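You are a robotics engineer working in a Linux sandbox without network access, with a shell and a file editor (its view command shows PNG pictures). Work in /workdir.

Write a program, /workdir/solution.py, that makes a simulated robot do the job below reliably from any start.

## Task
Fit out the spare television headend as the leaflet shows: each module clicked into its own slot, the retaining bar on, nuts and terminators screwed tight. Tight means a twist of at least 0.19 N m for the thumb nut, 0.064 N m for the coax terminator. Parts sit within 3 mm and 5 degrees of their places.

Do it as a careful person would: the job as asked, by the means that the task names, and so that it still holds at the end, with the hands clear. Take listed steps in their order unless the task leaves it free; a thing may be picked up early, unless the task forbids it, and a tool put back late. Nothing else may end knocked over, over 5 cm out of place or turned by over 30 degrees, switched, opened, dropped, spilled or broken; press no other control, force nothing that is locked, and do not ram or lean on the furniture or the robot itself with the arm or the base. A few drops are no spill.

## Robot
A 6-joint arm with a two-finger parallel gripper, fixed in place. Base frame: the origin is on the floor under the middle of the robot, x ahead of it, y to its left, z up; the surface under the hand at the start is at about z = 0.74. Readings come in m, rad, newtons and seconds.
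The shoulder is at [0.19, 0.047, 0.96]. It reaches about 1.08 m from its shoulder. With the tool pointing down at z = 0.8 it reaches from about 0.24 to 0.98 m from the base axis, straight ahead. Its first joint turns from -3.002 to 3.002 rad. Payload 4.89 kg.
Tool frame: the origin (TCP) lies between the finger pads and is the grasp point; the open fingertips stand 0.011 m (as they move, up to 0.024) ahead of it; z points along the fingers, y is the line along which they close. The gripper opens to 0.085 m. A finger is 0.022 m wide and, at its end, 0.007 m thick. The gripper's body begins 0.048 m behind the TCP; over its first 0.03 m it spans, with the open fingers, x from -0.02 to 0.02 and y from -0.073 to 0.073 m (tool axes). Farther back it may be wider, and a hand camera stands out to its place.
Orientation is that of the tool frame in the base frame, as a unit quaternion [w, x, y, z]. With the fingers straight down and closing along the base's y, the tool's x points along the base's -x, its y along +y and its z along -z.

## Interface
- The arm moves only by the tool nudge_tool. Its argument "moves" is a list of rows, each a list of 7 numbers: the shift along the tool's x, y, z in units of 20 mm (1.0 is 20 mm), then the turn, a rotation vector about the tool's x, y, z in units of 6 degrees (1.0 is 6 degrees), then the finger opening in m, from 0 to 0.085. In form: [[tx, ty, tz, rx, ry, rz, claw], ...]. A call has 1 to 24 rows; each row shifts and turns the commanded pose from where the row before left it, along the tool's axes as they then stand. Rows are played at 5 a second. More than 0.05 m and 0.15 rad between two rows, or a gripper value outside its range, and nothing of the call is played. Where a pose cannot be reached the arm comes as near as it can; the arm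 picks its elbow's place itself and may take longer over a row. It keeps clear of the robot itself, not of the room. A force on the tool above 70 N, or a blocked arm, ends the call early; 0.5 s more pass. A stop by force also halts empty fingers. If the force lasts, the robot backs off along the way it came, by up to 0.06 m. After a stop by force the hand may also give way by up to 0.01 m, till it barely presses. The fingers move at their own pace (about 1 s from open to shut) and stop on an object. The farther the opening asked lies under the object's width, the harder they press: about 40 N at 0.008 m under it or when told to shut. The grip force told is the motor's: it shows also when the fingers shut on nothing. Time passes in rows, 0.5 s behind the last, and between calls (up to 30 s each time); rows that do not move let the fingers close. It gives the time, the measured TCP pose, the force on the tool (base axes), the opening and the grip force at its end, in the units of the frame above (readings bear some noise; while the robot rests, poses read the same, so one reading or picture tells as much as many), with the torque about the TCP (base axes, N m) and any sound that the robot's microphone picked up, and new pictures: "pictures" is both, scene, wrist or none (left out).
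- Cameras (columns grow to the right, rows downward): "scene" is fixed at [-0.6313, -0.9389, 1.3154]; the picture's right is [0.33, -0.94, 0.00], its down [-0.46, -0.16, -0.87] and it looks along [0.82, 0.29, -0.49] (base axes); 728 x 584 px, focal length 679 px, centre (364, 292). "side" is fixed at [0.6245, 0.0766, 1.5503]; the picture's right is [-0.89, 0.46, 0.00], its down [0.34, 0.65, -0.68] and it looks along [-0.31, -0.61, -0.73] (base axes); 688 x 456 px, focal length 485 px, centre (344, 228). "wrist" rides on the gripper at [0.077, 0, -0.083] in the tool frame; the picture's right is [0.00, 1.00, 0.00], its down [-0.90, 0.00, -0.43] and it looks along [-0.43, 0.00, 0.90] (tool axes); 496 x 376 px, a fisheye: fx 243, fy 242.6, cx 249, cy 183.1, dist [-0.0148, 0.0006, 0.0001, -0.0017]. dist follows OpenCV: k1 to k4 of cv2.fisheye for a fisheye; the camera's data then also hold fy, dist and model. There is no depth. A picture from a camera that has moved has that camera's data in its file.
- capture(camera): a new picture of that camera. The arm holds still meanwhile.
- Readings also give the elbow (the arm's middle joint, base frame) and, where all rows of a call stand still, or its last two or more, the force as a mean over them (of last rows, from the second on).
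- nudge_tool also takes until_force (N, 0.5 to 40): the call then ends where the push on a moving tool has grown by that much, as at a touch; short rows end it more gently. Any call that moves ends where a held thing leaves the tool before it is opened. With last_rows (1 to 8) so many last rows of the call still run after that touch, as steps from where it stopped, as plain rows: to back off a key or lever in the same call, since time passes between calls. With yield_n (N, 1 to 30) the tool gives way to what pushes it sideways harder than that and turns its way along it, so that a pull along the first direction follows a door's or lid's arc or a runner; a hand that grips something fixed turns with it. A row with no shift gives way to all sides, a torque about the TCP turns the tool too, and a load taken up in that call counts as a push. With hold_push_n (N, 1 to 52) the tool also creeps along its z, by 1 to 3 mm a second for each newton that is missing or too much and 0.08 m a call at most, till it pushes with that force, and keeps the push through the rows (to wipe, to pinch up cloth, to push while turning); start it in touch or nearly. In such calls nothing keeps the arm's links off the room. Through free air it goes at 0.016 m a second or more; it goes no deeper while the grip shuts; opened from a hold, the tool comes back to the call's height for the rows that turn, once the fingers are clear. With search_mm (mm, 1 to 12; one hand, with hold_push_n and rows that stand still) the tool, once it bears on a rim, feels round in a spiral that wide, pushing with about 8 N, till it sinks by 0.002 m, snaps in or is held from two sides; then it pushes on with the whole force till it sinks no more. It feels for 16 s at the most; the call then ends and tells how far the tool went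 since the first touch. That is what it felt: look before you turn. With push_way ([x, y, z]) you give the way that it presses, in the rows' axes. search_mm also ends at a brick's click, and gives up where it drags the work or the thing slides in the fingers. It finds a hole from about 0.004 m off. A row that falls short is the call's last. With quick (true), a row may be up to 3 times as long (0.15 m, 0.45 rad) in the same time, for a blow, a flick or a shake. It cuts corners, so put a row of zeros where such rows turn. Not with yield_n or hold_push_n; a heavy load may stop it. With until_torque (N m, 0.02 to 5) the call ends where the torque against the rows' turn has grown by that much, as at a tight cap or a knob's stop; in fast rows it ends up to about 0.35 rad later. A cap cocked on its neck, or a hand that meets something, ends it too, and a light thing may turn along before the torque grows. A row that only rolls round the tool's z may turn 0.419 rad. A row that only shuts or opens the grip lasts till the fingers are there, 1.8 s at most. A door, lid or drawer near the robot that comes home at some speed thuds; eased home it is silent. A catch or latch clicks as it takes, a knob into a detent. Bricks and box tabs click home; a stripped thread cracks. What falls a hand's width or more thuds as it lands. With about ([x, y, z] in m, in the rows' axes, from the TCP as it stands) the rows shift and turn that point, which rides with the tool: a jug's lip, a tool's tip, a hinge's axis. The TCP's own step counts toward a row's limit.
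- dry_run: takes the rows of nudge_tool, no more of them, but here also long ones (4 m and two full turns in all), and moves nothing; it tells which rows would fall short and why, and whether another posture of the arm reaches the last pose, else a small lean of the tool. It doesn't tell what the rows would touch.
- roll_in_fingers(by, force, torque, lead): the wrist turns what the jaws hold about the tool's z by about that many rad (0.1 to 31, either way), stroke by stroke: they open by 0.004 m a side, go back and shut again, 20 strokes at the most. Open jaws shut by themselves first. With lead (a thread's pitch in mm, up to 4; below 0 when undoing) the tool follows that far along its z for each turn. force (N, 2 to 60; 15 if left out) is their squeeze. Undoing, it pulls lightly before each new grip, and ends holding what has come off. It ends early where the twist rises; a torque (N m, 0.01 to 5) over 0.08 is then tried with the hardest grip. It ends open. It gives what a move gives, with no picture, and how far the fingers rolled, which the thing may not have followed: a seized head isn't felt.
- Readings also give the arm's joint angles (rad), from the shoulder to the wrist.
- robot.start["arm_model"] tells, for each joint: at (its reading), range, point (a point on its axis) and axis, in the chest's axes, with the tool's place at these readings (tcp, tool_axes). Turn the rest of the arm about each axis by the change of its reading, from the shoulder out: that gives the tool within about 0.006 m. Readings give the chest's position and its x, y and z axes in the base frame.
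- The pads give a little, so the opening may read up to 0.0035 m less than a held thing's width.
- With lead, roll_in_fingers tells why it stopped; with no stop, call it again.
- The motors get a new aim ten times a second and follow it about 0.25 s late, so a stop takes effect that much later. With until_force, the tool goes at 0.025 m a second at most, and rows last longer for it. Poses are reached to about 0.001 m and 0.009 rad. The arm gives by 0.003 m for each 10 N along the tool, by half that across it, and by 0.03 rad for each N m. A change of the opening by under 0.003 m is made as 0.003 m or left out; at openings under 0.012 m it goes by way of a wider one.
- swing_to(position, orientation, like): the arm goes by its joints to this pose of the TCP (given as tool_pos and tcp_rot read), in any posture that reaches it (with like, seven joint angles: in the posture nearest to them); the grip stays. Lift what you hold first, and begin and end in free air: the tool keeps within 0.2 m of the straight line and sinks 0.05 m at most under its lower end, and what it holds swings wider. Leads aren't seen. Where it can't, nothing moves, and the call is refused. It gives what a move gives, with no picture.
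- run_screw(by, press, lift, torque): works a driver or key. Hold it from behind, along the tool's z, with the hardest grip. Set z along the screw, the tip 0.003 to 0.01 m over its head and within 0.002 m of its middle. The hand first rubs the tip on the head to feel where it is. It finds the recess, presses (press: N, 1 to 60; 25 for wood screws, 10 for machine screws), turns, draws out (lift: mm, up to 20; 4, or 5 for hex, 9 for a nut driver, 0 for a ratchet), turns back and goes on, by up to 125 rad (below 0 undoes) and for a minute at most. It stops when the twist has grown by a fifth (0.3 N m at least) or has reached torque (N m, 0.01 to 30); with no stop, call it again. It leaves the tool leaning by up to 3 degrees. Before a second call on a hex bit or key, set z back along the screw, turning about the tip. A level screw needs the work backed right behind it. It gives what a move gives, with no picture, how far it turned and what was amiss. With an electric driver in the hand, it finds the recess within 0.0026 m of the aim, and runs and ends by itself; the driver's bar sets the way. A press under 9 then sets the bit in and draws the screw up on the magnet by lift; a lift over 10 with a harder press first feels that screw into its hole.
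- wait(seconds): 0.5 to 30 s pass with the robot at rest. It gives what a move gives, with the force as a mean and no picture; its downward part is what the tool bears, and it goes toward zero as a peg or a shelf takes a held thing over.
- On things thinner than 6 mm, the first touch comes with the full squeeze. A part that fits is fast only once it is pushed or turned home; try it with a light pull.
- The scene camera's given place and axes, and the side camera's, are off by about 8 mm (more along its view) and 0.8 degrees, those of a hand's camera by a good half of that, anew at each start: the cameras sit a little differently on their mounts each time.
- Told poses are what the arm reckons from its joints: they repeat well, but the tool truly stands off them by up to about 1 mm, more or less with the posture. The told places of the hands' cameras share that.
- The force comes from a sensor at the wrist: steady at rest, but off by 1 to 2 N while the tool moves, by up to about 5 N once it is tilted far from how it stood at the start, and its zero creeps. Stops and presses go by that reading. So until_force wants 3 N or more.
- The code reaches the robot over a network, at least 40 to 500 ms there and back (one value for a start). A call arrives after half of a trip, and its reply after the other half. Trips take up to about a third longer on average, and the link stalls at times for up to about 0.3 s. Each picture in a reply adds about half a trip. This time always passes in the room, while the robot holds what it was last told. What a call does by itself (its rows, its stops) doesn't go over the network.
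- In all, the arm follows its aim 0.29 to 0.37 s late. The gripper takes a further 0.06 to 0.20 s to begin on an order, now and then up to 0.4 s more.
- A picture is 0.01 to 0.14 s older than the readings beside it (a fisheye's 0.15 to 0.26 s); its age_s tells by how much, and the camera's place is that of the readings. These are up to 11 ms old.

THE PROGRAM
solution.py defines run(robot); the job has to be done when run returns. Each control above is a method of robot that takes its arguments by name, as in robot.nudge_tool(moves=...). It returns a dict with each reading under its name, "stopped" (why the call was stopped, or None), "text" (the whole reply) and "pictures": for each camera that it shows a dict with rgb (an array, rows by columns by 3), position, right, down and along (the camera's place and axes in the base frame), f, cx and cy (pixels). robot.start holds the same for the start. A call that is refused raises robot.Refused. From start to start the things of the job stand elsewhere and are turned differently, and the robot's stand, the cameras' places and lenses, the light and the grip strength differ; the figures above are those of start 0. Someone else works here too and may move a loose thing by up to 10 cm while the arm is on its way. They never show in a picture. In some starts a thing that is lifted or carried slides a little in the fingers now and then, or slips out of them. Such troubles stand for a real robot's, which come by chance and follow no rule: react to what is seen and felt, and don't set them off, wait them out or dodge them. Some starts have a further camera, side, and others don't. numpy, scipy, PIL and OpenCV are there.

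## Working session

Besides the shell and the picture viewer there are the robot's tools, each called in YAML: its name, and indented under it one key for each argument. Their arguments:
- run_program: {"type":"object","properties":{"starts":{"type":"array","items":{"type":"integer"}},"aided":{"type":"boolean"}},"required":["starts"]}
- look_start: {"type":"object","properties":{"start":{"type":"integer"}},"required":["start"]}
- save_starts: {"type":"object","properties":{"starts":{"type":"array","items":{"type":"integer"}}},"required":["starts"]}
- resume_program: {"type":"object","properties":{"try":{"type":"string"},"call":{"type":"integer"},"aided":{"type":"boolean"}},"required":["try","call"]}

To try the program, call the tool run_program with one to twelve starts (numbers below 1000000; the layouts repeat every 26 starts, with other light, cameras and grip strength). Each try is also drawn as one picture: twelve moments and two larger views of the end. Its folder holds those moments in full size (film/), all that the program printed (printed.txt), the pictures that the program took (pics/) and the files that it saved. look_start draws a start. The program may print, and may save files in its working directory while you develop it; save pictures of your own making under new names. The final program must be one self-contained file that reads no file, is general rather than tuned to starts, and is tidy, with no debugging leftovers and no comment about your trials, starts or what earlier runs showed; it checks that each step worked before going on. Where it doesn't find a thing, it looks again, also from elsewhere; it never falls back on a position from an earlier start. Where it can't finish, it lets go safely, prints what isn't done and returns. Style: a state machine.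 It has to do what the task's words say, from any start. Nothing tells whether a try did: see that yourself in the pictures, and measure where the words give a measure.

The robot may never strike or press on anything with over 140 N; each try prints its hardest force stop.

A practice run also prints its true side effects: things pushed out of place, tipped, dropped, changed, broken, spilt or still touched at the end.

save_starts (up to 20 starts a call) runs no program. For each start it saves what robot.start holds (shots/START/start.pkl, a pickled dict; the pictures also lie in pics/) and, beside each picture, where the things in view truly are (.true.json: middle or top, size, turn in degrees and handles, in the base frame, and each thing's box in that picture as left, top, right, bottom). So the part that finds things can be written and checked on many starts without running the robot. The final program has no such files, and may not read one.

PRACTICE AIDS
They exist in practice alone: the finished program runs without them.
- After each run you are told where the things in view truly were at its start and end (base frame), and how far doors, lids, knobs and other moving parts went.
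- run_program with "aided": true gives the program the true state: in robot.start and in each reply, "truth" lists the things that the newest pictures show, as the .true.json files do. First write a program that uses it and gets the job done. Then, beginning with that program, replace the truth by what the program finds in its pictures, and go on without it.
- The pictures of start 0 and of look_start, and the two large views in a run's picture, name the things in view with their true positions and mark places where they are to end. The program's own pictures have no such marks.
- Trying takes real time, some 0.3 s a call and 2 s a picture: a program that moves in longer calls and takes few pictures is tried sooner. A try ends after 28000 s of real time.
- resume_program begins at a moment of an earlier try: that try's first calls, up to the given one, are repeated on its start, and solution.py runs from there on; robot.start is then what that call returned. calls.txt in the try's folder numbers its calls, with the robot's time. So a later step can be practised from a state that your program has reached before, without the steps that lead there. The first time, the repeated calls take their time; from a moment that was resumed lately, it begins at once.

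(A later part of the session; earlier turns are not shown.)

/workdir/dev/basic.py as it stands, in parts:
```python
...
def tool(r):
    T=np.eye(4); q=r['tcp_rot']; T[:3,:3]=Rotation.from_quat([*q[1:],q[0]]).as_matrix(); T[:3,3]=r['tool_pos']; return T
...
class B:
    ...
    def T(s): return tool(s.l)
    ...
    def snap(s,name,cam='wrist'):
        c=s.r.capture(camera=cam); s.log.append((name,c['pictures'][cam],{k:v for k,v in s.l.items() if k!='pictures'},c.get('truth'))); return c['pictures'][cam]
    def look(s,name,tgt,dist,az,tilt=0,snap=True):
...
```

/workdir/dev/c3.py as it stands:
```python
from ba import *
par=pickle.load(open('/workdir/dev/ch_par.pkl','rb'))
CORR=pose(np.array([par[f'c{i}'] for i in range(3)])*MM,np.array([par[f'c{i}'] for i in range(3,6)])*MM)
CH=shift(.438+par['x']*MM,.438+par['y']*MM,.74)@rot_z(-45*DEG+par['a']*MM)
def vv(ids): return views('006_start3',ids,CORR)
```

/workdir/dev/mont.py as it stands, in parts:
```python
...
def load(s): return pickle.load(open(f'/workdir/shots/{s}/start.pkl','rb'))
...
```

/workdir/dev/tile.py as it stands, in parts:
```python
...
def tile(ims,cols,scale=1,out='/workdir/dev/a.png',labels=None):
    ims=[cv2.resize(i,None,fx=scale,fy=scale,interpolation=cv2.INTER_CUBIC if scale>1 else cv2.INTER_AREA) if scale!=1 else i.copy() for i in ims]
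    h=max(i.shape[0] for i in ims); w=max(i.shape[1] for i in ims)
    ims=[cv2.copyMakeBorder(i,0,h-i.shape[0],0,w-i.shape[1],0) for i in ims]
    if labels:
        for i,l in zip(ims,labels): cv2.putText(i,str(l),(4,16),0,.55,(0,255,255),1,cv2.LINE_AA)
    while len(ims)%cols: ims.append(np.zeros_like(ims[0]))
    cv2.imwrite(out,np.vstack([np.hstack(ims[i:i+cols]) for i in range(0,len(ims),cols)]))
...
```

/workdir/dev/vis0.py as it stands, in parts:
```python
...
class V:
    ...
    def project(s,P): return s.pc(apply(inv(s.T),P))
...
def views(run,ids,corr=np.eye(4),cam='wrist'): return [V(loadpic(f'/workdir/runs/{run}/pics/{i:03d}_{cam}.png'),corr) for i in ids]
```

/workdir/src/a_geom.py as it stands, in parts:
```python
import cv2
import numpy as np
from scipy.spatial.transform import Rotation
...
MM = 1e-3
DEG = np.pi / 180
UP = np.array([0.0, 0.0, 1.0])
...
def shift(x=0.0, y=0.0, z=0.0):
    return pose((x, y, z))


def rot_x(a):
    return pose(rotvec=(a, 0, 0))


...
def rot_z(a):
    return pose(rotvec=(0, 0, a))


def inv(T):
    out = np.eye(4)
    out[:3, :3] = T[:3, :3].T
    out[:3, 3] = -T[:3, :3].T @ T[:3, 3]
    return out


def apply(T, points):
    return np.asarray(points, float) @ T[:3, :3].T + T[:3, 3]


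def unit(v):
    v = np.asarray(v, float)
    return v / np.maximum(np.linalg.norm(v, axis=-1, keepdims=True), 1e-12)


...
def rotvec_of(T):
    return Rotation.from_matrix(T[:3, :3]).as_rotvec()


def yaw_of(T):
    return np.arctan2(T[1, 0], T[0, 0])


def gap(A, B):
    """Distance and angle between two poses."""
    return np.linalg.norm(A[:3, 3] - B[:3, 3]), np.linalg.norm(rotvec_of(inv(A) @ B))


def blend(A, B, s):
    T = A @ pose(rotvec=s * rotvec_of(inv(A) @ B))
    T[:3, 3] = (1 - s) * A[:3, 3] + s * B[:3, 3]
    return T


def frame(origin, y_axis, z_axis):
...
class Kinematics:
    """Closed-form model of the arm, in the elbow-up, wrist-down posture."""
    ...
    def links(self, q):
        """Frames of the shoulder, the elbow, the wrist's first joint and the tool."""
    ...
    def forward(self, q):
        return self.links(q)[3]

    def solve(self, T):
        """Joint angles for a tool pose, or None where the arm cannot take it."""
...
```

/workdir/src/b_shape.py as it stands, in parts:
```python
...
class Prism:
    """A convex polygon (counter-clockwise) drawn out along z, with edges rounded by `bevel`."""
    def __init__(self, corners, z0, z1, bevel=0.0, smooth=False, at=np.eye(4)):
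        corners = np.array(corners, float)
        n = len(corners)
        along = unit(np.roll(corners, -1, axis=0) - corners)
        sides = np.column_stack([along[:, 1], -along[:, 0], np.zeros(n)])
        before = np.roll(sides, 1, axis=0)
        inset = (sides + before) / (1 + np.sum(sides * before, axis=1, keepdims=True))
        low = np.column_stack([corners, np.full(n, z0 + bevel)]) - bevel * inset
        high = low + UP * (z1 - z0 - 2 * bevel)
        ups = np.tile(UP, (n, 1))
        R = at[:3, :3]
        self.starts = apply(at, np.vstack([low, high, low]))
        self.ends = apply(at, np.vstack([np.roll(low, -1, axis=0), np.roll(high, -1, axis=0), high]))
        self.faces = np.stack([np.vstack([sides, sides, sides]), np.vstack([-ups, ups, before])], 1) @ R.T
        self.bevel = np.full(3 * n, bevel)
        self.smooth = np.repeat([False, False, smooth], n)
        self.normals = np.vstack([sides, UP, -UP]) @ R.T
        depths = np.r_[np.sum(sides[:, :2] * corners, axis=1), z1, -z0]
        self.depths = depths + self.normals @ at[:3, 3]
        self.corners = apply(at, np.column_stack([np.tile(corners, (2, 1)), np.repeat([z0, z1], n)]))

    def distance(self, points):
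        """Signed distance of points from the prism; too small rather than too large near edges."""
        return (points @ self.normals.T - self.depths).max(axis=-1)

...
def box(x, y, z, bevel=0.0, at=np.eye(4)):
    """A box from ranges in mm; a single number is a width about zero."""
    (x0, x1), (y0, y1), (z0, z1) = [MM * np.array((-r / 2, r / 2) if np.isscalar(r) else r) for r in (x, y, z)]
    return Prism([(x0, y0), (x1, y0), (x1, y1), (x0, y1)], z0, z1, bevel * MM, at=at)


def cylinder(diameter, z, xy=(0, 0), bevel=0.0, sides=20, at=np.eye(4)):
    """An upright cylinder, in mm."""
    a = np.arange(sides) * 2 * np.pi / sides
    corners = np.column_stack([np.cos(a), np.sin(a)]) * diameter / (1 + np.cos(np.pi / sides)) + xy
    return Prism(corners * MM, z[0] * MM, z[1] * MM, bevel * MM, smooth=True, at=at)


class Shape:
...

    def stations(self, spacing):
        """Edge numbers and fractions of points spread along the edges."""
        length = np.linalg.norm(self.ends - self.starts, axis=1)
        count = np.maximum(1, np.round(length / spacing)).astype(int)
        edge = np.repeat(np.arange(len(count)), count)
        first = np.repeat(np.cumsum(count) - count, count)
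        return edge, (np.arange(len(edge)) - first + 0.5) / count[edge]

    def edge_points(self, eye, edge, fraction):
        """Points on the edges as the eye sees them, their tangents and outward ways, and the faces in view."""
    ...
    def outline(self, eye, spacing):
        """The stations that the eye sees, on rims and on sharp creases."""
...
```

View /workdir/dev/a.png

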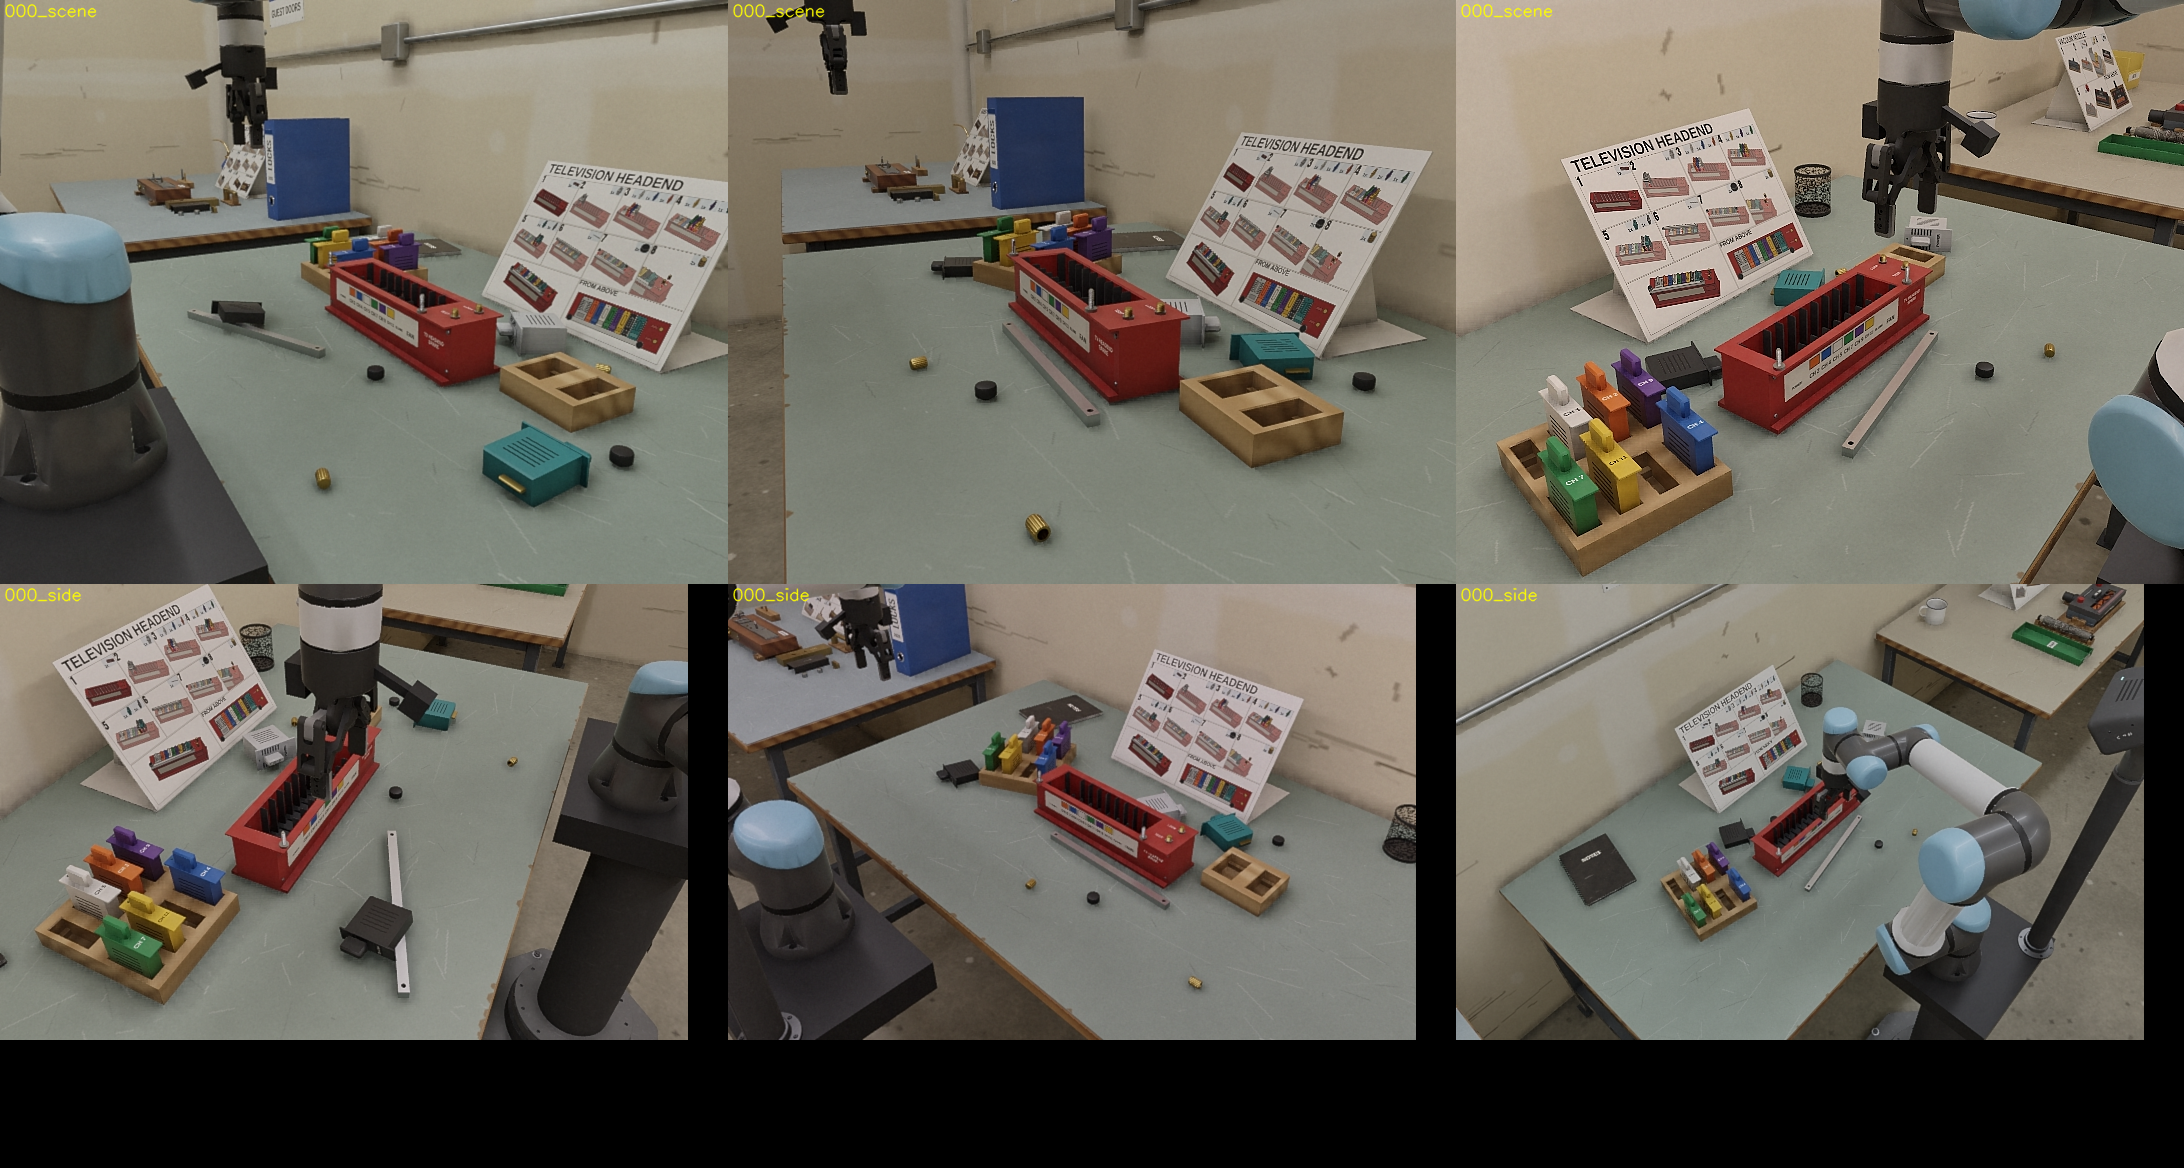

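```bash
cd /workdir && cat > src/c_models.py <<'E'
from b_shape import *  # BUILD-DROP

# --------------------------------------------------------------------------------------------
# The hand, and the things of the job (sizes in mm)
# --------------------------------------------------------------------------------------------
ALONG_X = frame((0, 0, 0), (0, 0, 1), (1, 0, 0))  # a prism's profile in y and z, drawn out along x


def slab(profile, x):
    x0, x1 = (-x / 2, x / 2) if np.isscalar(x) else x
    profile = np.array(profile, float)
    order = cv2.convexHull(profile.astype(np.float32), returnPoints=False).ravel()
    return Prism(profile[order] * MM, x0 * MM, x1 * MM, at=ALONG_X)


def finger_reach(opening):
    """How far the fingertips stand ahead of the TCP."""
    swing = 37.6 - (85 - opening / MM) / 2
    return (np.sqrt(57.15 ** 2 - swing ** 2) - 32.3) * MM


class Hand:
    """The gripper at one opening: its fingers' shape, and balls that cover it with a safety margin."""

    def __init__(self, opening):
        inner, tip = opening / MM / 2, finger_reach(opening) / MM
        joint = np.array([inner + 7.8, tip - 44.6])
        turn = np.arctan2(37.6, 43) - np.arctan2(joint[0] - 12.7, joint[1] + 76.6)
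        knuckle = joint + (17.8, -6.2)
        crank = np.array([30.6, -83.1]) + 31.7 * np.array([np.cos(turn - 0.12), np.sin(turn - 0.12)])

        def link(a, b, radius):
            along = radius * unit(np.subtract(b, a))
            across = np.array([-along[1], along[0]])
            return [end + way * along * k + side * across * (1.4 - k)
                    for end, way in ((a, -1), (b, 1)) for side in (-1, 1) for k in (0.4, 1)]

        pad = [(inner, tip), (inner + 7.2, tip), (inner + 7.8, tip - 37.5), (inner, tip - 37.5)]
        back = [(inner + 7, tip - 14), (inner + 14, tip - 42), (inner + 2, tip - 42)]
        pieces = [(pad, 22, 1.0), (back, 15, 1.5), (link(joint, knuckle, 6.5), 27, 2.5), (link(knuckle, crank, 7), 27, 3),
                  (link(joint, (12.7, -76.6), 6.5), 39, 2.5), (link(crank, (30.6, -83.1), 7), 27, 3)]
        prisms, balls = [], []
        for profile, width, margin in pieces:
            for side in (-1, 1):
                prisms.append(slab(np.array(profile) * (side, 1), width))
                points = Shape(prisms[-1]).surface((5 if margin < 2 else 11) * MM)
                balls.append(np.column_stack([points, np.full(len(points), margin * MM)]))
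        self.pads = len(balls[0]) + len(balls[1])
        self.shape = Shape(*prisms, box(40, 84, (-90, -61)), box(66, 84, (-130, -72)))
        body = [(x, y, z, 20) for x in (-16, 16) for y in (-24, 0, 24) for z in (-79, -100)]
        body += [(0, 0, z, 46) for z in range(-122, -240, -20)]
        body += [(-42, y, z, 21) for y in (-18, 0, 18) for z in (-101, -116)]
        body += [(x, y, z, r) for y in (-12, 12) for x, z, r in ((81, -99, 22), (88, -112, 20), (55, -122, 16))]
        self.balls = np.vstack(balls + [np.array(body) * MM])

    @staticmethod
    @functools.lru_cache(maxsize=None)
    def in_mm(opening):
        return Hand(opening * MM)

    @staticmethod
    def at(opening):
        return Hand.in_mm(int(np.clip(round(opening / MM), 0, 85)))


PLATE = 91  # top of the chassis over the table
STUDS, STUD_Y, STUD_TOP, WASHER_TOP = (-175.2, 124.2), -44, 118.5, 95.4
PORT_X, PORTS, PORT_TOP = 166.4, (-16, 26), 104
BAY = (-160, 108)
HANDLE_Y, HANDLE_TOP, FLANGE, BODY = 12.5, 27, 2.5, 72
BAR_HEIGHT, NUT_HEIGHT, TERMINATOR_HEIGHT = 14, 17, 20


def chassis_shape():
    """The chassis stands on the origin, its ports toward +x and its studs along the front, at -y."""
    prisms = [box(380, 104, (PLATE - 2, PLATE)), box(380, 76.5, (3, PLATE - 2)), box(382, 102, (0, 3))]
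    for x in STUDS:
        prisms += [cylinder(5.5, (WASHER_TOP, STUD_TOP), (x, STUD_Y), sides=12),
                   cylinder(15, (WASHER_TOP - 1, WASHER_TOP), (x, STUD_Y), sides=12)]
    for y in PORTS:
        prisms += [cylinder(9, (PLATE + 2.5, PORT_TOP), (PORT_X, y), sides=12),
                   cylinder(14, (PLATE, PLATE + 2.5), sides=6, at=shift(PORT_X * MM, y * MM) @ rot_z(np.pi / 2))]
    return Shape(*prisms)


def module_shape(thick, plug=True):
    """A module hangs from the origin, which lies on the underside of its flange; its handle is toward +y."""
    half = BODY / 2
    profile = [(side * y, z) for side in (-1, 1) for y, z in ((half, 0), (half, 3 - BODY), (half - 3, -BODY))]
    prisms = [slab(profile, thick), box(thick + 3, (-48, 44), (0, FLANGE)),
              box(12, (HANDLE_Y - 18, HANDLE_Y + 18), (0.5, HANDLE_TOP), bevel=2.5)]
    return Shape(*prisms, *[box(4, (-3, 27), (-BODY - 8, -BODY))] * plug)


def easel_shape():
    """The leaflet leans back from the origin, toward +y, on a prop."""
    board = box(EASEL_WIDTH, (0, 3), (0, EASEL_HEIGHT), at=rot_x(-EASEL_LEAN))
    return Shape(board)


EASEL_WIDTH, EASEL_HEIGHT, EASEL_LEAN = 360, 300, 30 * DEG
E
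python3 - <<'E'
import re
p='/workdir/src/a_geom.py'; s=open(p).read()
s=s.replace("import cv2\nimport numpy","import functools\nimport itertools\n\nimport cv2\nimport numpy")
open(p,'w').write(s)
p='/workdir/src/b_shape.py'; s=open(p).read()
s=s.replace('''    def stations(self, spacing):''','''    def surface(self, spacing):
        """Points spread over the corners, the edges and the faces."""
        edge, fraction = self.stations(spacing)
        points = [self.corners, self.starts[edge] + fraction[:, None] * (self.ends - self.starts)[edge]]
        for prism in self.prisms:
            low, high = np.split(prism.corners, 2)
            for corner, side, up in zip(low, np.roll(low, -1, axis=0) - low, high - low):
                a, b = [np.linspace(0, 1, int(np.linalg.norm(v) / spacing / 1.5) + 2)[1:-1] for v in (side, up)]
                points.append((corner + a[:, None, None] * side + b[:, None] * up).reshape(-1, 3))
        points = np.vstack(points)
        cells = np.round(points[len(self.corners):] / spacing).astype(int)
        return np.vstack([self.corners, points[len(self.corners) + np.unique(cells, axis=0, return_index=True)[1]]])

    def stations(self, spacing):''')
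open(p,'w').write(s)
E
cat > dev/t3.py <<'E'
from vis0 import *
from c_models import *
from basic import tool
from c3 import CORR
log=pickle.load(open('/workdir/runs/010_start3/log.pkl','rb'))
out=[]
for name,p,l,_ in [log[i] for i in (0,1,7,15,16)]+[('s',)+(lambda s:(s['pictures']['wrist'],s))(pickle.load(open('/workdir/shots/3/start.pkl','rb')))+(0,)]:
    v=V(p,CORR); H=Hand.at(l['opening']); T=tool(l); print(name,l['opening'],len(H.balls),H.pads)
    im=cv2.resize((np.clip((p['rgb'][150:,:,::-1]/255.)**.6,0,1)*255).astype(np.uint8),None,fx=2,fy=2,interpolation=cv2.INTER_CUBIC)
    eye=apply(inv(T),v.T[:3,3]); e,f=H.shape.outline(eye,.0015); P=H.shape.edge_points(eye,e,f)[0]
    for q in (v.project(apply(T,P))-(0,150)+.5)*2-.5: cv2.circle(im,tuple(np.round(q*16).astype(int)),10,(0,255,0),-1,cv2.LINE_AA,4)
    out.append(im)
tile(out,2)
E
cd dev && python3 t3.py
```

```text
pre 0.0552 642 136
grip 0.036 674 144
press 0.0 698 152
press 0.0 698 152
term 0.0147 670 144
s 0.0851 674 148
```

View /workdir/dev/a.png

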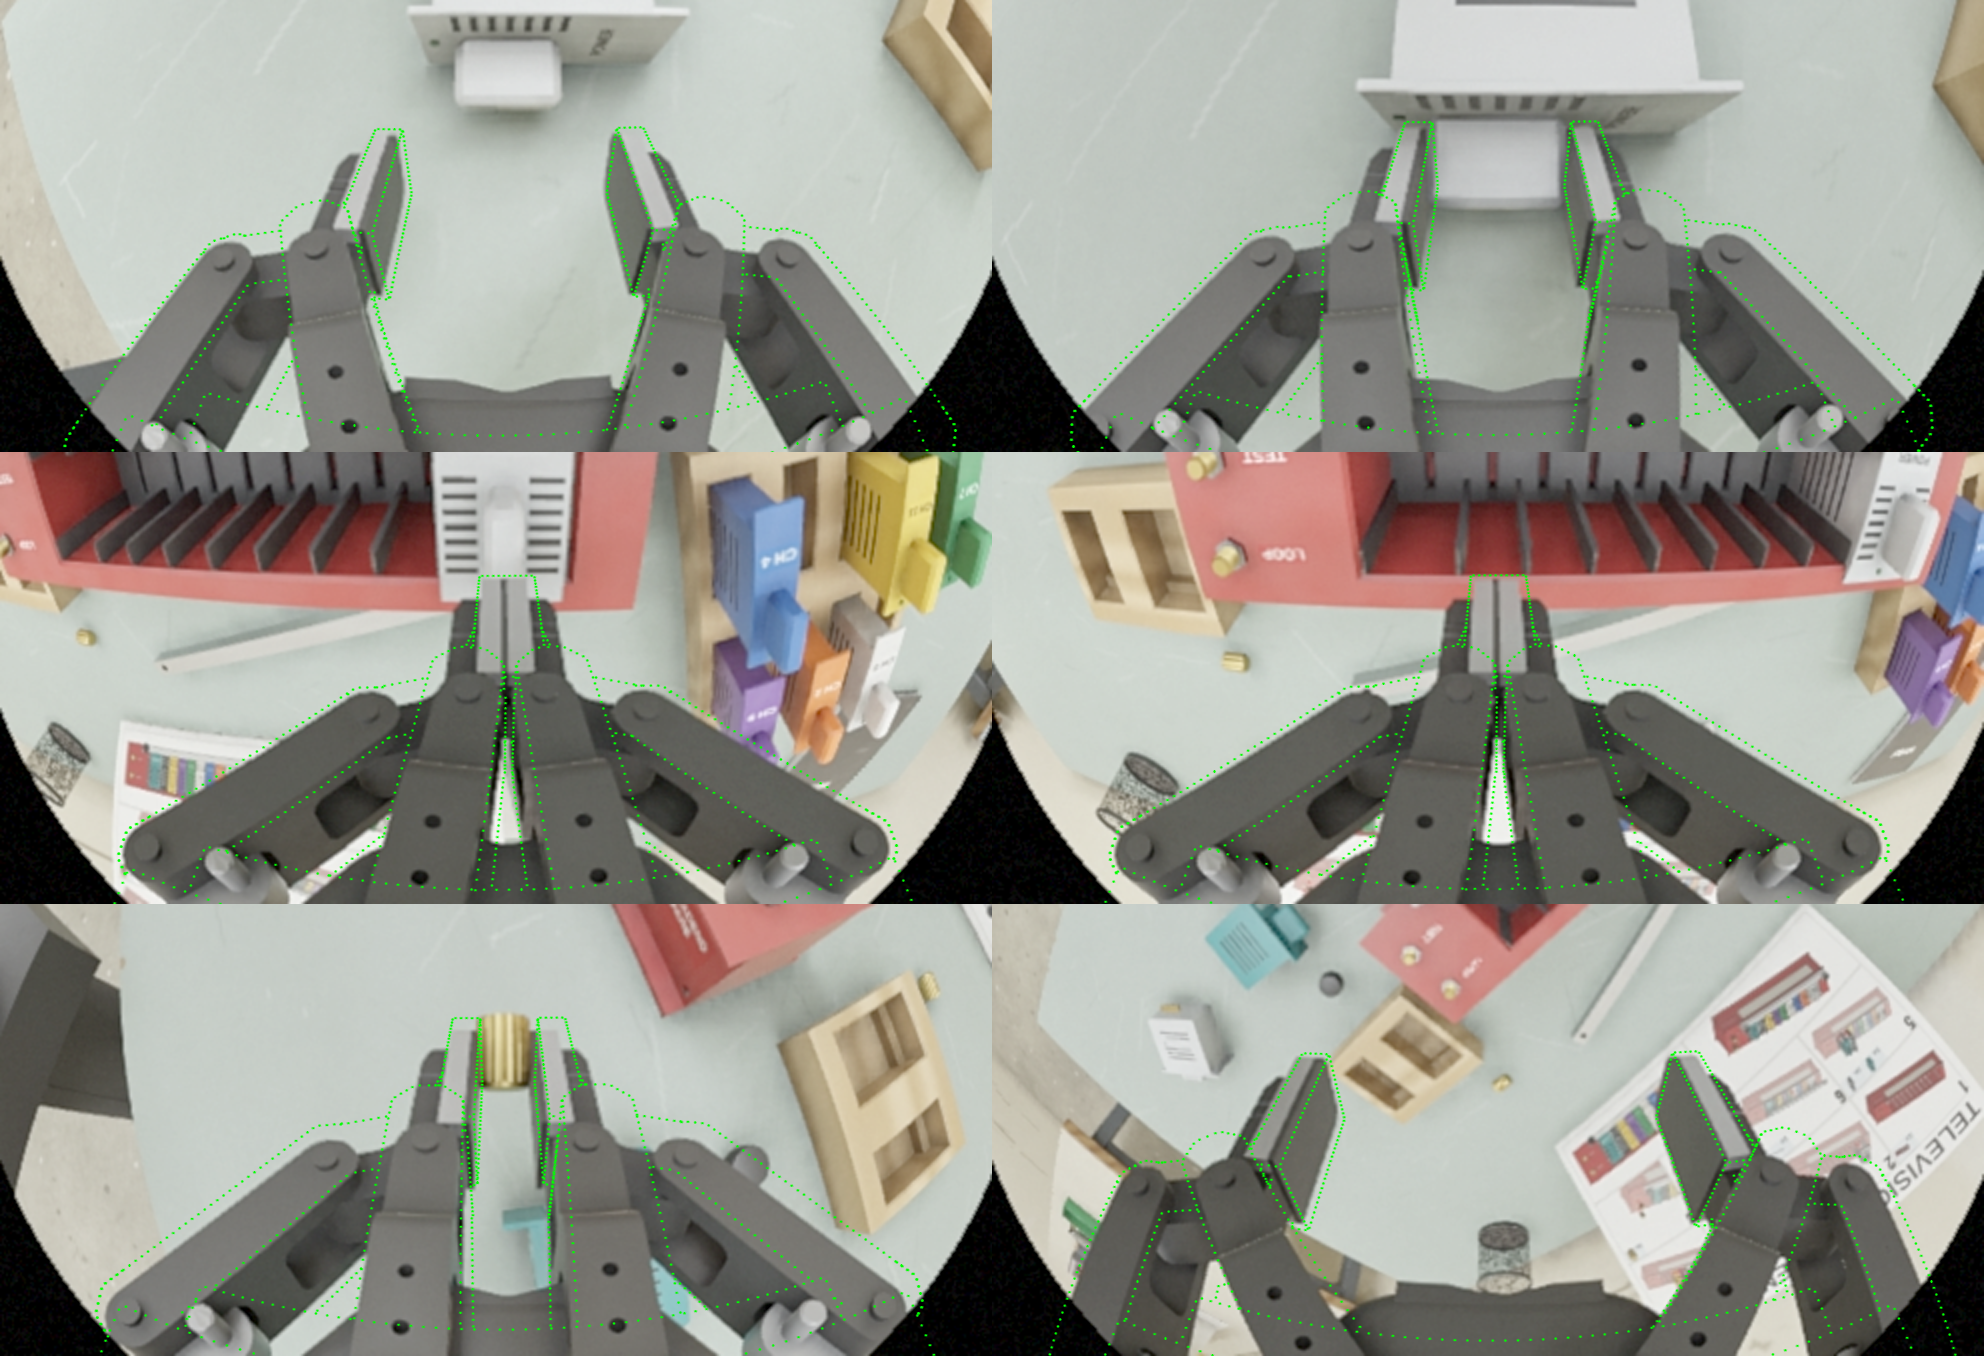

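```bash
cd /workdir && python3 - <<'E'
p='/workdir/src/c_models.py'; s=open(p).read()
s=s.replace("return (np.sqrt(57.15 ** 2 - swing ** 2) - 32.3) * MM","return (11 + 0.94 * (np.sqrt(57.15 ** 2 - swing ** 2) - 43)) * MM")
s=s.replace("back = [(inner + 7, tip - 14), (inner + 14, tip - 42), (inner + 2, tip - 42)]","back = [(inner + 7, tip - 3), (inner + 11, tip - 5), (inner + 14.5, tip - 42), (inner + 2, tip - 42)]")
s=s.replace("box(40, 84, (-90, -61))","box(40, 50, (-90, -50))")
s=s.replace("""        body = [(x, y, z, 20) for x in (-16, 16) for y in (-24, 0, 24) for z in (-79, -100)]
""","""        body = [(x, y, -60, 12) for x in (-11, 0, 11) for y in (-15, 0, 15)]
        body += [(x, y, z, 20) for x in (-16, 16) for y in (-24, 0, 24) for z in (-86, -102)]
""")
open(p,'w').write(s)
p='/workdir/src/b_shape.py'; s=open(p).read()
s=s.replace('''np.repeat([z0, z1], n)]))
''','''np.repeat([z0, z1], n)]))
        least, most = np.r_[corners.min(axis=0), z0], np.r_[corners.max(axis=0), z1]
        self.middle, self.half = at @ shift(*(least + most) / 2), (most - least) / 2
        self.rounding = self.half[:2].min() if smooth else 0.0
''')
open(p,'w').write(s)
E
cat > src/d_space.py <<'E'
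from c_models import *  # BUILD-DROP

# --------------------------------------------------------------------------------------------
# Keeping clear
# --------------------------------------------------------------------------------------------
PEDESTAL = Shape(box((-300, 170), 480, (0, 805)), cylinder(190, (800, 1040), (60, 0)))
FAR = 0.05  # room beyond this is not told apart


class Solids:
    """Placed shapes, as boxes and cylinders to measure distances from."""

    def __init__(self, placed):
        prisms = [(prism, T @ prism.middle) for shape, T in placed for prism in shape.prisms]
        self.origin = np.array([T[:3, 3] for _, T in prisms])
        self.axes = np.array([T[:3, :3] for _, T in prisms])
        self.half = np.array([prism.half for prism, _ in prisms])
        self.rounding = np.array([prism.rounding for prism, _ in prisms])
        self.extent = np.einsum("nij,nj->ni", np.abs(self.axes), self.half)

    def room(self, balls):
        """The least distance from any of the balls (x, y, z, radius)."""
        points, radius = balls[:, :3], balls[:, 3:]
        low, high = (points - radius).min(axis=0) - FAR, (points + radius).max(axis=0) + FAR
        near = np.all((self.origin + self.extent > low) & (self.origin - self.extent < high), axis=1)
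        if not near.any():
            return FAR
        out = np.abs((points - self.origin[near, None]) @ self.axes[near]) - self.half[near, None]
        rounding = self.rounding[near, None]

        def joined(a, b):
            return np.sqrt(np.maximum(a, 0) ** 2 + np.maximum(b, 0) ** 2) + np.minimum(np.maximum(a, b), 0)

        distance = joined(joined(out[..., 0] + rounding, out[..., 1] + rounding) - rounding, out[..., 2])
        return min(FAR, (distance - radius.T).min())


def carried(T, balls):
    return np.column_stack([apply(T, balls[:, :3]), balls[:, 3]])


class Space:
    """The room that the table, the placed shapes and the robot itself leave to the arm."""

    DOUBT = 2 * MM

    def __init__(self, kinematics, table, placed):
        self.kin, self.table = kinematics, table
        self.solids = Solids(list(placed) + [(PEDESTAL, np.eye(4))])

    def room_of(self, balls):
        return min(self.solids.room(balls) - self.DOUBT, (balls[:, 2] - balls[:, 3]).min() - self.table)

    def arm_room(self, q):
        shoulder, elbow, wrist, tool = self.kin.links(q)
        upper = apply(shoulder, [(0, self.kin.offset, z) for z in np.linspace(0, self.kin.upper, 8)])
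        fore = apply(elbow, [(0, 0.01, z) for z in np.linspace(0, self.kin.fore, 8)])
        joints = apply(wrist, [(0, self.kin.offset, 0), (self.kin.wrist, self.kin.offset, 0)])
        hand = apply(tool, [(0, 0, 0.0), (0, 0.045, -0.06), (0, -0.045, -0.06), (0.07, 0, -0.11), (0, 0, -0.15)])
        apart = np.linalg.norm(hand[:, None] - np.vstack([upper, fore]), axis=2).min()
        balls = np.column_stack([np.vstack([fore[3:], joints]), np.full(7, 0.07)])
        return min(self.room_of(balls), apart - 0.095)

    def room(self, T, opening, load=None, q=None):
        """Room left to the hand, its load (balls in the tool frame) and the arm; below zero if there is none."""
        q = self.kin.solve(T) if q is None else q
        if q is None:
            return -1.0
        hand = Hand.at(opening).balls
        room = self.room_of(carried(T, hand if load is None else np.vstack([hand, load])))
        return room if room < -FAR else min(room, self.arm_room(q))

    def raised(self, T, rise):
        """Joint angles for the pose lifted by `rise`, drawn in toward the base where the reach needs it."""
        inward = -unit(np.r_[T[:2, 3] - self.kin.base[:2], 0])
        for pull in (0, 0.02, 0.05, 0.09, 0.14, -0.04, -0.08):
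            q = self.kin.solve(shift(*(rise * UP + pull * inward)) @ T)
            if q is not None:
                return q
        return None

    def route(self, q_from, goal, opening, load=None, margin=0.018):
        """Joint waypoints of the lowest clear way to the goal, or None."""
        q_to, start = self.kin.solve(goal), self.kin.forward(q_from)
        if q_to is None:
            return None
        ends = [(T[:3, 3], self.room(T, opening, load, q)) for T, q in ((start, q_from), (goal, q_to))]

        def clear(a, b):
            count = int(np.abs(b - a) @ (1.0, 0.9, 0.6, 0.35, 0.3, 0.2) / 0.015) + 1
            for i in sorted(range(count + 1), key=lambda i: (i % 4, i)):
                q = a + (b - a) * i / count
                T = self.kin.forward(q)
                need = min(margin, *[room - 1.5 * MM + 0.2 * max(0, np.linalg.norm(T[:3, 3] - p) - 0.1) for p, room in ends])
                if self.room(T, opening, load, q) < need:
                    return False
            return True

        def over(q, T):
            rises = [(0, q)] + [(rise, self.raised(T, rise)) for rise in (0.025, 0.05, 0.08, 0.11, 0.15, 0.2, 0.27, 0.35)]
            return [(rise, top, functools.cache(functools.partial(clear, q, top))) for rise, top in rises if top is not None]

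        for up, down in sorted(itertools.product(over(q_from, start), over(q_to, goal)), key=lambda pair: pair[0][0] + pair[1][0]):
            if up[2]() and down[2]() and clear(up[1], down[1]):
                return [q_from, up[1], down[1], q_to]
        return None
E
cat > src/e_view.py <<'E'
from d_space import *  # BUILD-DROP


# --------------------------------------------------------------------------------------------
# Pictures of the wrist camera
# --------------------------------------------------------------------------------------------
def camera_pose(picture):
    return frame(picture["position"], picture["down"], picture["along"])


class Camera:
    """The wrist camera: where it is told to sit on the tool, and by how much it truly sits off that."""

    def __init__(self, picture, tool):
        self.told = inv(tool) @ camera_pose(picture)
        self.correction = np.eye(4)
        self.focal = np.array([picture["f"], picture.get("fy", picture["f"])])
        self.centre = np.array([picture["cx"], picture["cy"]])
        self.dist = np.array(picture["dist"])
        self.size = np.array(picture["rgb"].shape[1::-1])
        self.field = 0.98 * self.size[0] / 2
        pixels = np.stack(np.meshgrid(*map(np.arange, self.size)), axis=-1).astype(float)
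        flat = (pixels - self.centre) / self.focal
        bent = np.maximum(np.linalg.norm(flat, axis=2), 1e-9)
        angles = np.linspace(0, 1.4, 200)
        angle = np.interp(bent, self.bend(angles), angles)
        self.rays = np.dstack([flat * (np.sin(angle) / bent)[..., None], np.cos(angle)])
        self.lit = np.linalg.norm(pixels - self.centre, axis=2) < self.field

    def bend(self, angle):
        return angle * (1 + angle ** 2 * np.polyval(self.dist[::-1], angle ** 2))

    def project(self, points):
        off = np.maximum(np.hypot(points[..., 0], points[..., 1]), 1e-9)
        bent = self.bend(np.minimum(np.arctan2(off, points[..., 2]), 1.4))
        return points[..., :2] * (bent / off)[..., None] * self.focal + self.centre

    @property
    def mount(self):
        return self.told @ self.correction

    def cover(self, shape, T):
        """The pixels that a shape covers, given its pose in the camera's frame."""
        mask = np.zeros(self.size[::-1], np.uint8)
        for patch in shape.patches:
            points = apply(T, patch)
            if points[:, 2].max() > 0:
                hull = cv2.convexHull(np.round(self.project(points) * 8).astype(np.int32))
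                cv2.fillConvexPoly(mask, hull, 1, shift=3)
        return mask


class View:
    def __init__(self, camera, picture, tool, opening):
        self.camera, self.tool, self.opening = camera, tool, opening
        self.told = camera_pose(picture)
        self.rgb = picture["rgb"].astype(np.float32)
        fingers = camera.cover(Hand.at(opening).shape, inv(camera.mount))
        self.open = camera.lit & ~cv2.dilate(fingers, np.ones((5, 5), np.uint8)).astype(bool)

    @property
    def pose(self):
        return self.told @ self.camera.correction

    @property
    def eye(self):
        return self.pose[:3, 3]

    def project(self, points):
        return self.camera.project(apply(inv(self.pose), points))

    def cover(self, shape, T):
        return self.camera.cover(shape, inv(self.pose) @ T)

    def sees(self, points):
        return sample(self.open.astype(np.float32), self.project(points)) > 0.99


def sample(image, pixels, smooth=cv2.INTER_LINEAR):
    """The image's values at any array of pixels; zero outside."""
    grid = pixels.astype(np.float32)
    if grid.ndim == 2:
        return cv2.remap(image, grid[:, None], None, smooth)[:, 0] if len(grid) else np.zeros((0, *image.shape[2:]))
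    return cv2.remap(image, grid, None, smooth)
E
python3 - <<'E'
p='/workdir/src/b_shape.py'; s=open(p).read()
s=s.replace('''    def surface(self, spacing):''','''    @functools.cached_property
    def patches(self):
        """Corners of convex pieces, short enough for a fisheye to draw them nearly straight."""
        patches = []
        for prism in self.prisms:
            local = apply(inv(prism.middle), prism.corners)
            cuts = [np.linspace(-h, h, int(h / 0.03) + 2) for h in prism.half]
            for cell in itertools.product(*[zip(c, c[1:]) for c in cuts]):
                patches.append(apply(prism.middle, np.clip(local, *np.transpose(cell))))
        return patches

    def surface(self, spacing):''')
open(p,'w').write(s)
E
cat > src/g_arm.py <<'E'
from e_view import *  # BUILD-DROP


# --------------------------------------------------------------------------------------------
# The arm
# --------------------------------------------------------------------------------------------
class Setback(Exception):
    """A step did not work; the job looks again and goes on."""


class Dropped(Setback):
    """The held part has left the fingers."""


def tool_pose(reply):
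    w, x, y, z = reply["tcp_rot"]
    return pose(reply["tool_pos"], Rotation.from_quat([x, y, z, w]).as_rotvec())


class Arm:
    def __init__(self, robot):
        self.robot = robot
        self.kin = Kinematics(robot.start)
        self.take(robot.start)
        self.aim = self.tool  # the commanded pose, from which the next row counts
        self.claw = min(self.opening, 0.085)
        self.held_width = None
        self.camera = Camera(robot.start["pictures"]["wrist"], self.tool)
        self.view = View(self.camera, robot.start["pictures"]["wrist"], self.tool, self.opening)

    def take(self, reply):
        self.reply = reply
        self.tool = tool_pose(reply)
        self.q = np.delete(reply["joint angles"], 2)
        self.opening = reply["opening"]
        self.stopped = reply["stopped"] or ""
        self.heard = str(reply.get("heard", ""))
        self.force = np.array(reply.get("mean force", reply["contact_force"]))

    def play(self, poses, still=0, **options):
        """Runs the tool through the poses. Tells whether it got to the end."""
        poses = list(poses)
        poses += [poses[-1] if poses else self.aim] * still
        calls = -(-len(poses) // 24)
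        for part in np.array_split(np.arange(len(poses)), calls):
            rows = []
            for i in part:
                step = inv(self.aim) @ poses[i]
                rows.append([*(step[:3, 3] / 0.02).tolist(), *(rotvec_of(step) / (6 * DEG)).tolist(), float(self.claw)])
                self.aim = poses[i]
            extra = {key: value for key, value in options.items() if key != "pictures" or part[-1] == len(poses) - 1}
            self.take(self.robot.nudge_tool(moves=rows, **extra))
            trace_call(self, len(rows), extra)  # BUILD-DROP
            if self.stopped or "hold_push_n" in options:
                self.aim = self.tool
                break
        if self.held_width and self.opening < self.held_width - 5 * MM:
            self.held_width = None
            raise Dropped("it slipped out of the fingers")
        return not self.stopped

    def line(self, goal, step=0.02, **options):
        distance, angle = gap(self.aim, goal)
        count = int(max(distance / step, angle / 0.1)) + 1
        return self.play([blend(self.aim, goal, (i + 1) / count) for i in range(count)], **options)

    def follow(self, route, step, **options):
        """Runs along joint waypoints, easing in and out at each."""
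        poses = []
        for a, b in zip(route, route[1:]):
            fine = [self.kin.forward(q) for q in np.linspace(a, b, 21)]
            length = np.cumsum([0] + [max(np.divide(gap(A, B), (step, 0.125))) for A, B in zip(fine, fine[1:])])
            if length[-1] > 0.01:
                speeds = np.minimum(1, 0.4 * np.arange(1, int(length[-1]) + 4))
                speeds = np.minimum(speeds, speeds[::-1])
                marks = np.interp(np.cumsum(speeds) / speeds.sum() * length[-1], length, np.linspace(0, 1, 21))
                poses += [self.kin.forward(a + (b - a) * mark) for mark in marks]
        return self.play(poses or [self.aim], **options)

    def grip(self, opening, **options):
        self.claw = opening
        self.play([], still=1, **options)

    def look(self):
        """The picture that came with the last reply, or a new one."""
        picture = (self.reply.get("pictures") or {}).get("wrist") or self.robot.capture(camera="wrist")["pictures"]["wrist"]
        self.view = View(self.camera, picture, self.tool, self.opening)
        trace_view(self, picture)  # BUILD-DROP
        return self.view


from trace import *  # BUILD-DROP
E
sed -i 's/^from trace import/from tracing import/' src/g_arm.py
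cat > src/tracing.py <<'E'
"""development only: logs calls and pictures"""
import pickle, numpy as np, time
from a_geom import *
np.set_printoptions(suppress=True,linewidth=200,precision=4)
class LOG:
    f=None; views=[]; calls=0; events=[]; on=True
def note(*a):
    if not LOG.on: return
    if LOG.f is None: LOG.f=open('notes.txt','w')
    print(*a,file=LOG.f,flush=True)
KNOWN={'stopped','text','time','tool_pos','tcp_rot','contact_force','moment','opening','grip_force','joint angles','elbow','chest position','chest axes','pictures','truth','mean force','arm_model'}
def trace_call(arm,n,opt):
    l=arm.reply; LOG.calls+=1
    d=(arm.tool[:3,3]-arm.aim[:3,3])*1e3; r=rotvec_of(arm.tool@inv(arm.aim))*1e3
    ex={k:v for k,v in l.items() if k not in KNOWN and not k.startswith(('joints allow','stopped in'))}
    o={k:v for k,v in opt.items() if k not in('pictures','push_way')}
    note(f"   c{LOG.calls} t{l['time']} n{n} p{(arm.tool[:3,3]*1e3).round(1).tolist()} d{d.round(1).tolist()} r{r.round(0).astype(int).tolist()} F{arm.force.round(1).tolist()} o{l['opening']}",o or '',(l['stopped'] or '')[:110],ex or '')
def trace_view(arm,pic):
    arm.view.id=len(LOG.views)
    LOG.views.append(dict(pic={k:v for k,v in pic.items()},tool=arm.tool,opening=arm.opening,call=LOG.calls,truth=arm.reply.get('truth')))
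    note(f'   view {arm.view.id}')
def event(kind,**k): LOG.events.append(dict(kind=kind,call=LOG.calls,**k))
def trace_save():
    pickle.dump(dict(views=LOG.views,events=LOG.events),open('log.pkl','wb'))
E
python3 -c "
import sys; sys.path.insert(0,'src')
import g_arm"; df -h /workdir | tail -1; du -sh runs
```

```text
/dev/vda        252G  1.7G   80G   3% /
129M	runs
```

```bash
cd /workdir && cat > src/f_look.py <<'E'
from e_view import *  # BUILD-DROP


def viewpoints(camera, target, distance, wish, roll=None):
    """Tool poses from which the camera looks at the target, those nearest the wished direction first."""
    directions = [-UP, unit(wish)] + [np.array([np.sin(t) * np.cos(a), np.sin(t) * np.sin(a), -np.cos(t)])
                                      for t in np.radians([14, 28, 42, 56]) for a in np.arange(12) * 30 * DEG]
    for direction in sorted(directions, key=lambda d: -d @ unit(wish)):
        turns = np.arange(12) * 30 * DEG if roll is None else roll + np.radians([0, 20, -20])
        for turn in turns:
            down = np.array([np.cos(turn), np.sin(turn), 0])
            T = frame(target - distance * direction, down, direction) @ inv(camera.mount)
            if T[2, 2] < -0.45:
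                yield np.arccos(min(1, direction @ unit(wish))), T
E
cat > dev/survey.py <<'E'
import sys; sys.path.insert(0,'/workdir/src'); sys.path.insert(0,'/workdir/dev')
from g_arm import *
from f_look import *
def red(v):
    r,g,b=v.rgb.transpose(2,0,1)+8
    return ((r>1.7*g)&(r>1.6*b)&(g<1.35*b)&v.open)
def blob(views):
    xs=np.arange(-.3,1.15,.005); ys=np.arange(-1.15,1.15,.005); X,Y=np.meshgrid(xs,ys); P=np.dstack([X,Y,0*X+.82])
    v=views[-1]; m=(sample(red(v).astype(np.float32),v.project(P))>.5)&(np.hypot(X,Y)<1.05)
    m=cv2.morphologyEx(m.astype(np.uint8),cv2.MORPH_CLOSE,np.ones((3,3),np.uint8))
    n,lab,st,_=cv2.connectedComponentsWithStats(m)
    if n<2: return None
    k=1+st[1:,4].argmax(); pts=np.column_stack([X[lab==k],Y[lab==k]]).astype(np.float32)
    (cx,cy),(w,h),a=cv2.minAreaRect(pts); a=a*DEG+(np.pi/2 if h>w else 0)
    if -np.sin(a)*cx+np.cos(a)*cy<0: a+=np.pi
    note('blob',st[k,4],cx,cy,w,h,a/DEG)
    return shift(cx,cy,.74)@rot_z(a)
def run(robot):
    arm=Arm(robot); arm.look()
    def go(target,dist,wish,sp,roll=None):
        c=[]
        for off,T in viewpoints(arm.camera,np.array(target),dist,np.array(wish,float),roll):
            q=arm.kin.solve(T)
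            if q is not None and q[2]>.4: c.append((off+.12*np.abs(q-arm.q).max()+.3*np.arccos(-T[2,2]),len(c),T))
        for _,_,T in sorted(c):
            if sp.room(T,arm.claw)<.02: continue
            r=sp.route(arm.q,T,arm.claw)
            if r is None: continue
            arm.follow(r,.045,still=3,pictures='wrist'); return arm.look()
        note('no view',target)
    sp=Space(arm.kin,.74,[(Shape(cylinder(2400,(700,990))),np.eye(4))])
    CH=blob([arm.view])
    for i in range(2):
        go(CH[:3,3],.45,-UP,sp); N=blob([arm.view]); d=gap(N,CH)[0]; CH=N
        if d<.03: break
    event('chassis',T=CH)
    sp=Space(arm.kin,.74,[(Shape(box(1400,700,(0,130)),box((-300,400),(250,800),(0,290))),CH)])
    for x,y in [(-.42,-.18),(-.42,.12),(-.14,.15),(.14,.15),(.42,.12),(.42,-.18),(.14,-.2),(-.14,-.2)]:
        go(apply(CH,(x,y,0)),.40,-UP,sp)
    R=CH[:3,:3]; a=yaw_of(CH)
    for tgt,wish,roll in [((-.1,0,.09),(.5,0,-1),0),((0,0,.09),(0,.55,-1),np.pi/2),((.1,0,.09),(-.5,0,-1),np.pi),((0.1,0,.09),(0,-.1,-1),-np.pi/2),((-.08,0,.09),(0,0,-1),np.pi/2),((.12,0,.09),(0,.3,-1),np.pi/2)]:
        go(apply(CH,tgt),.22,R@wish,sp,a+roll)
    trace_save()
E
cat > solution.py <<'E'
import sys; sys.path.insert(0,'/workdir/dev')
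from survey import run
E
cat > dev/t4.py <<'E'
from survey import *
import tracing; tracing.LOG.on=False
for s in range(26):
    class R: start=pickle.load(open(f'/workdir/shots/{s}/start.pkl','rb'))
    a=Arm(R); T=blob([a.view]); print(s,None if T is None else (T[:2,3].round(2),round(yaw_of(T)/DEG)),a.camera.told[:3,3].round(4),rotvec_of(a.camera.told).round(3))
E
cd dev; python3 t4.py
```

```text
0 (array([ 0.33, -0.62]), -134) [ 0.0765 -0.0007 -0.0822] [-0.35  -0.35   1.541]
1 (array([ 0.36, -0.56]), -135) [ 0.0775  0.0013 -0.0824] [-0.351 -0.351  1.542]
2 (array([ 0.4 , -0.63]), -135) [ 0.0756  0.0001 -0.0824] [-0.347 -0.347  1.544]
3 (array([0.43, 0.44]), -45) [ 0.0774 -0.0013 -0.0821] [-0.349 -0.348  1.542]
4 (array([ 0.53, -0.53]), -135) [ 0.0777  0.0003 -0.0825] [-0.349 -0.348  1.543]
5 (array([ 0.7, -0.2]), -90) [ 0.0767 -0.0011 -0.0822] [-0.349 -0.349  1.542]
6 (array([ 0.36, -0.65]), -134) [ 0.0775  0.0009 -0.0825] [-0.349 -0.349  1.542]
7 (array([ 0.58, -0.4 ]), -135) [ 0.0755 -0.0004 -0.0827] [-0.348 -0.348  1.544]
8 (array([0.66, 0.35]), -90) [ 0.0772 -0.001  -0.0827] [-0.349 -0.348  1.542]
9 (array([0.55, 0.25]), -90) [ 0.0782 -0.0004 -0.0826] [-0.348 -0.347  1.541]
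10 (array([ 0.6, -0.1]), -90) [ 0.0767 -0.0011 -0.082 ] [-0.348 -0.35   1.541]
11 (array([0.67, 0.45]), -45) [ 0.0758  0.0004 -0.0826] [-0.349 -0.347  1.544]
12 (array([ 0.6, -0.3]), -90) [ 0.0776  0.0003 -0.0825] [-0.349 -0.347  1.543]
13 (array([ 0.47, -0.46]), -45) [ 0.0779 -0.0007 -0.0826] [-0.349 -0.348  1.542]
14 (array([ 0.75, -0.11]), -90) [ 0.0772  0.0013 -0.0826] [-0.348 -0.348  1.543]
15 (array([0.57, 0.37]), -45) [ 0.0761 -0.0003 -0.0824] [-0.347 -0.349  1.543]
16 (array([ 0.5 , -0.43]), -55) [ 0.0773  0.0015 -0.0824] [-0.347 -0.349  1.544]
17 (array([ 0.44, -0.56]), -135) [ 0.0778 -0.001  -0.0825] [-0.35  -0.349  1.543]
18 (array([ 0.42, -0.63]), -135) [ 0.0775  0.0007 -0.0823] [-0.35  -0.348  1.544]
19 (array([ 0.55, -0.44]), -45) [ 0.0776  0.0008 -0.0822] [-0.348 -0.349  1.542]
20 (array([ 0.65, -0.15]), -90) [ 0.0757 -0.0009 -0.0822] [-0.35  -0.349  1.542]
21 (array([ 0.57, -0.43]), -45) [ 0.0757  0.0003 -0.0826] [-0.347 -0.349  1.542]
22 (array([ 0.43, -0.58]), -135) [ 0.0763 -0.0007 -0.0824] [-0.347 -0.351  1.544]
23 (array([ 0.43, -0.64]), -135) [ 0.0759 -0.0005 -0.0821] [-0.348 -0.347  1.542]
24 (array([ 0.53, -0.49]), 159) [ 0.0763 -0.0013 -0.0823] [-0.349 -0.348  1.543]
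25 (array([ 0.71, -0.16]), -61) [ 0.0757 -0.0001 -0.0825] [-0.348 -0.349  1.544]
```

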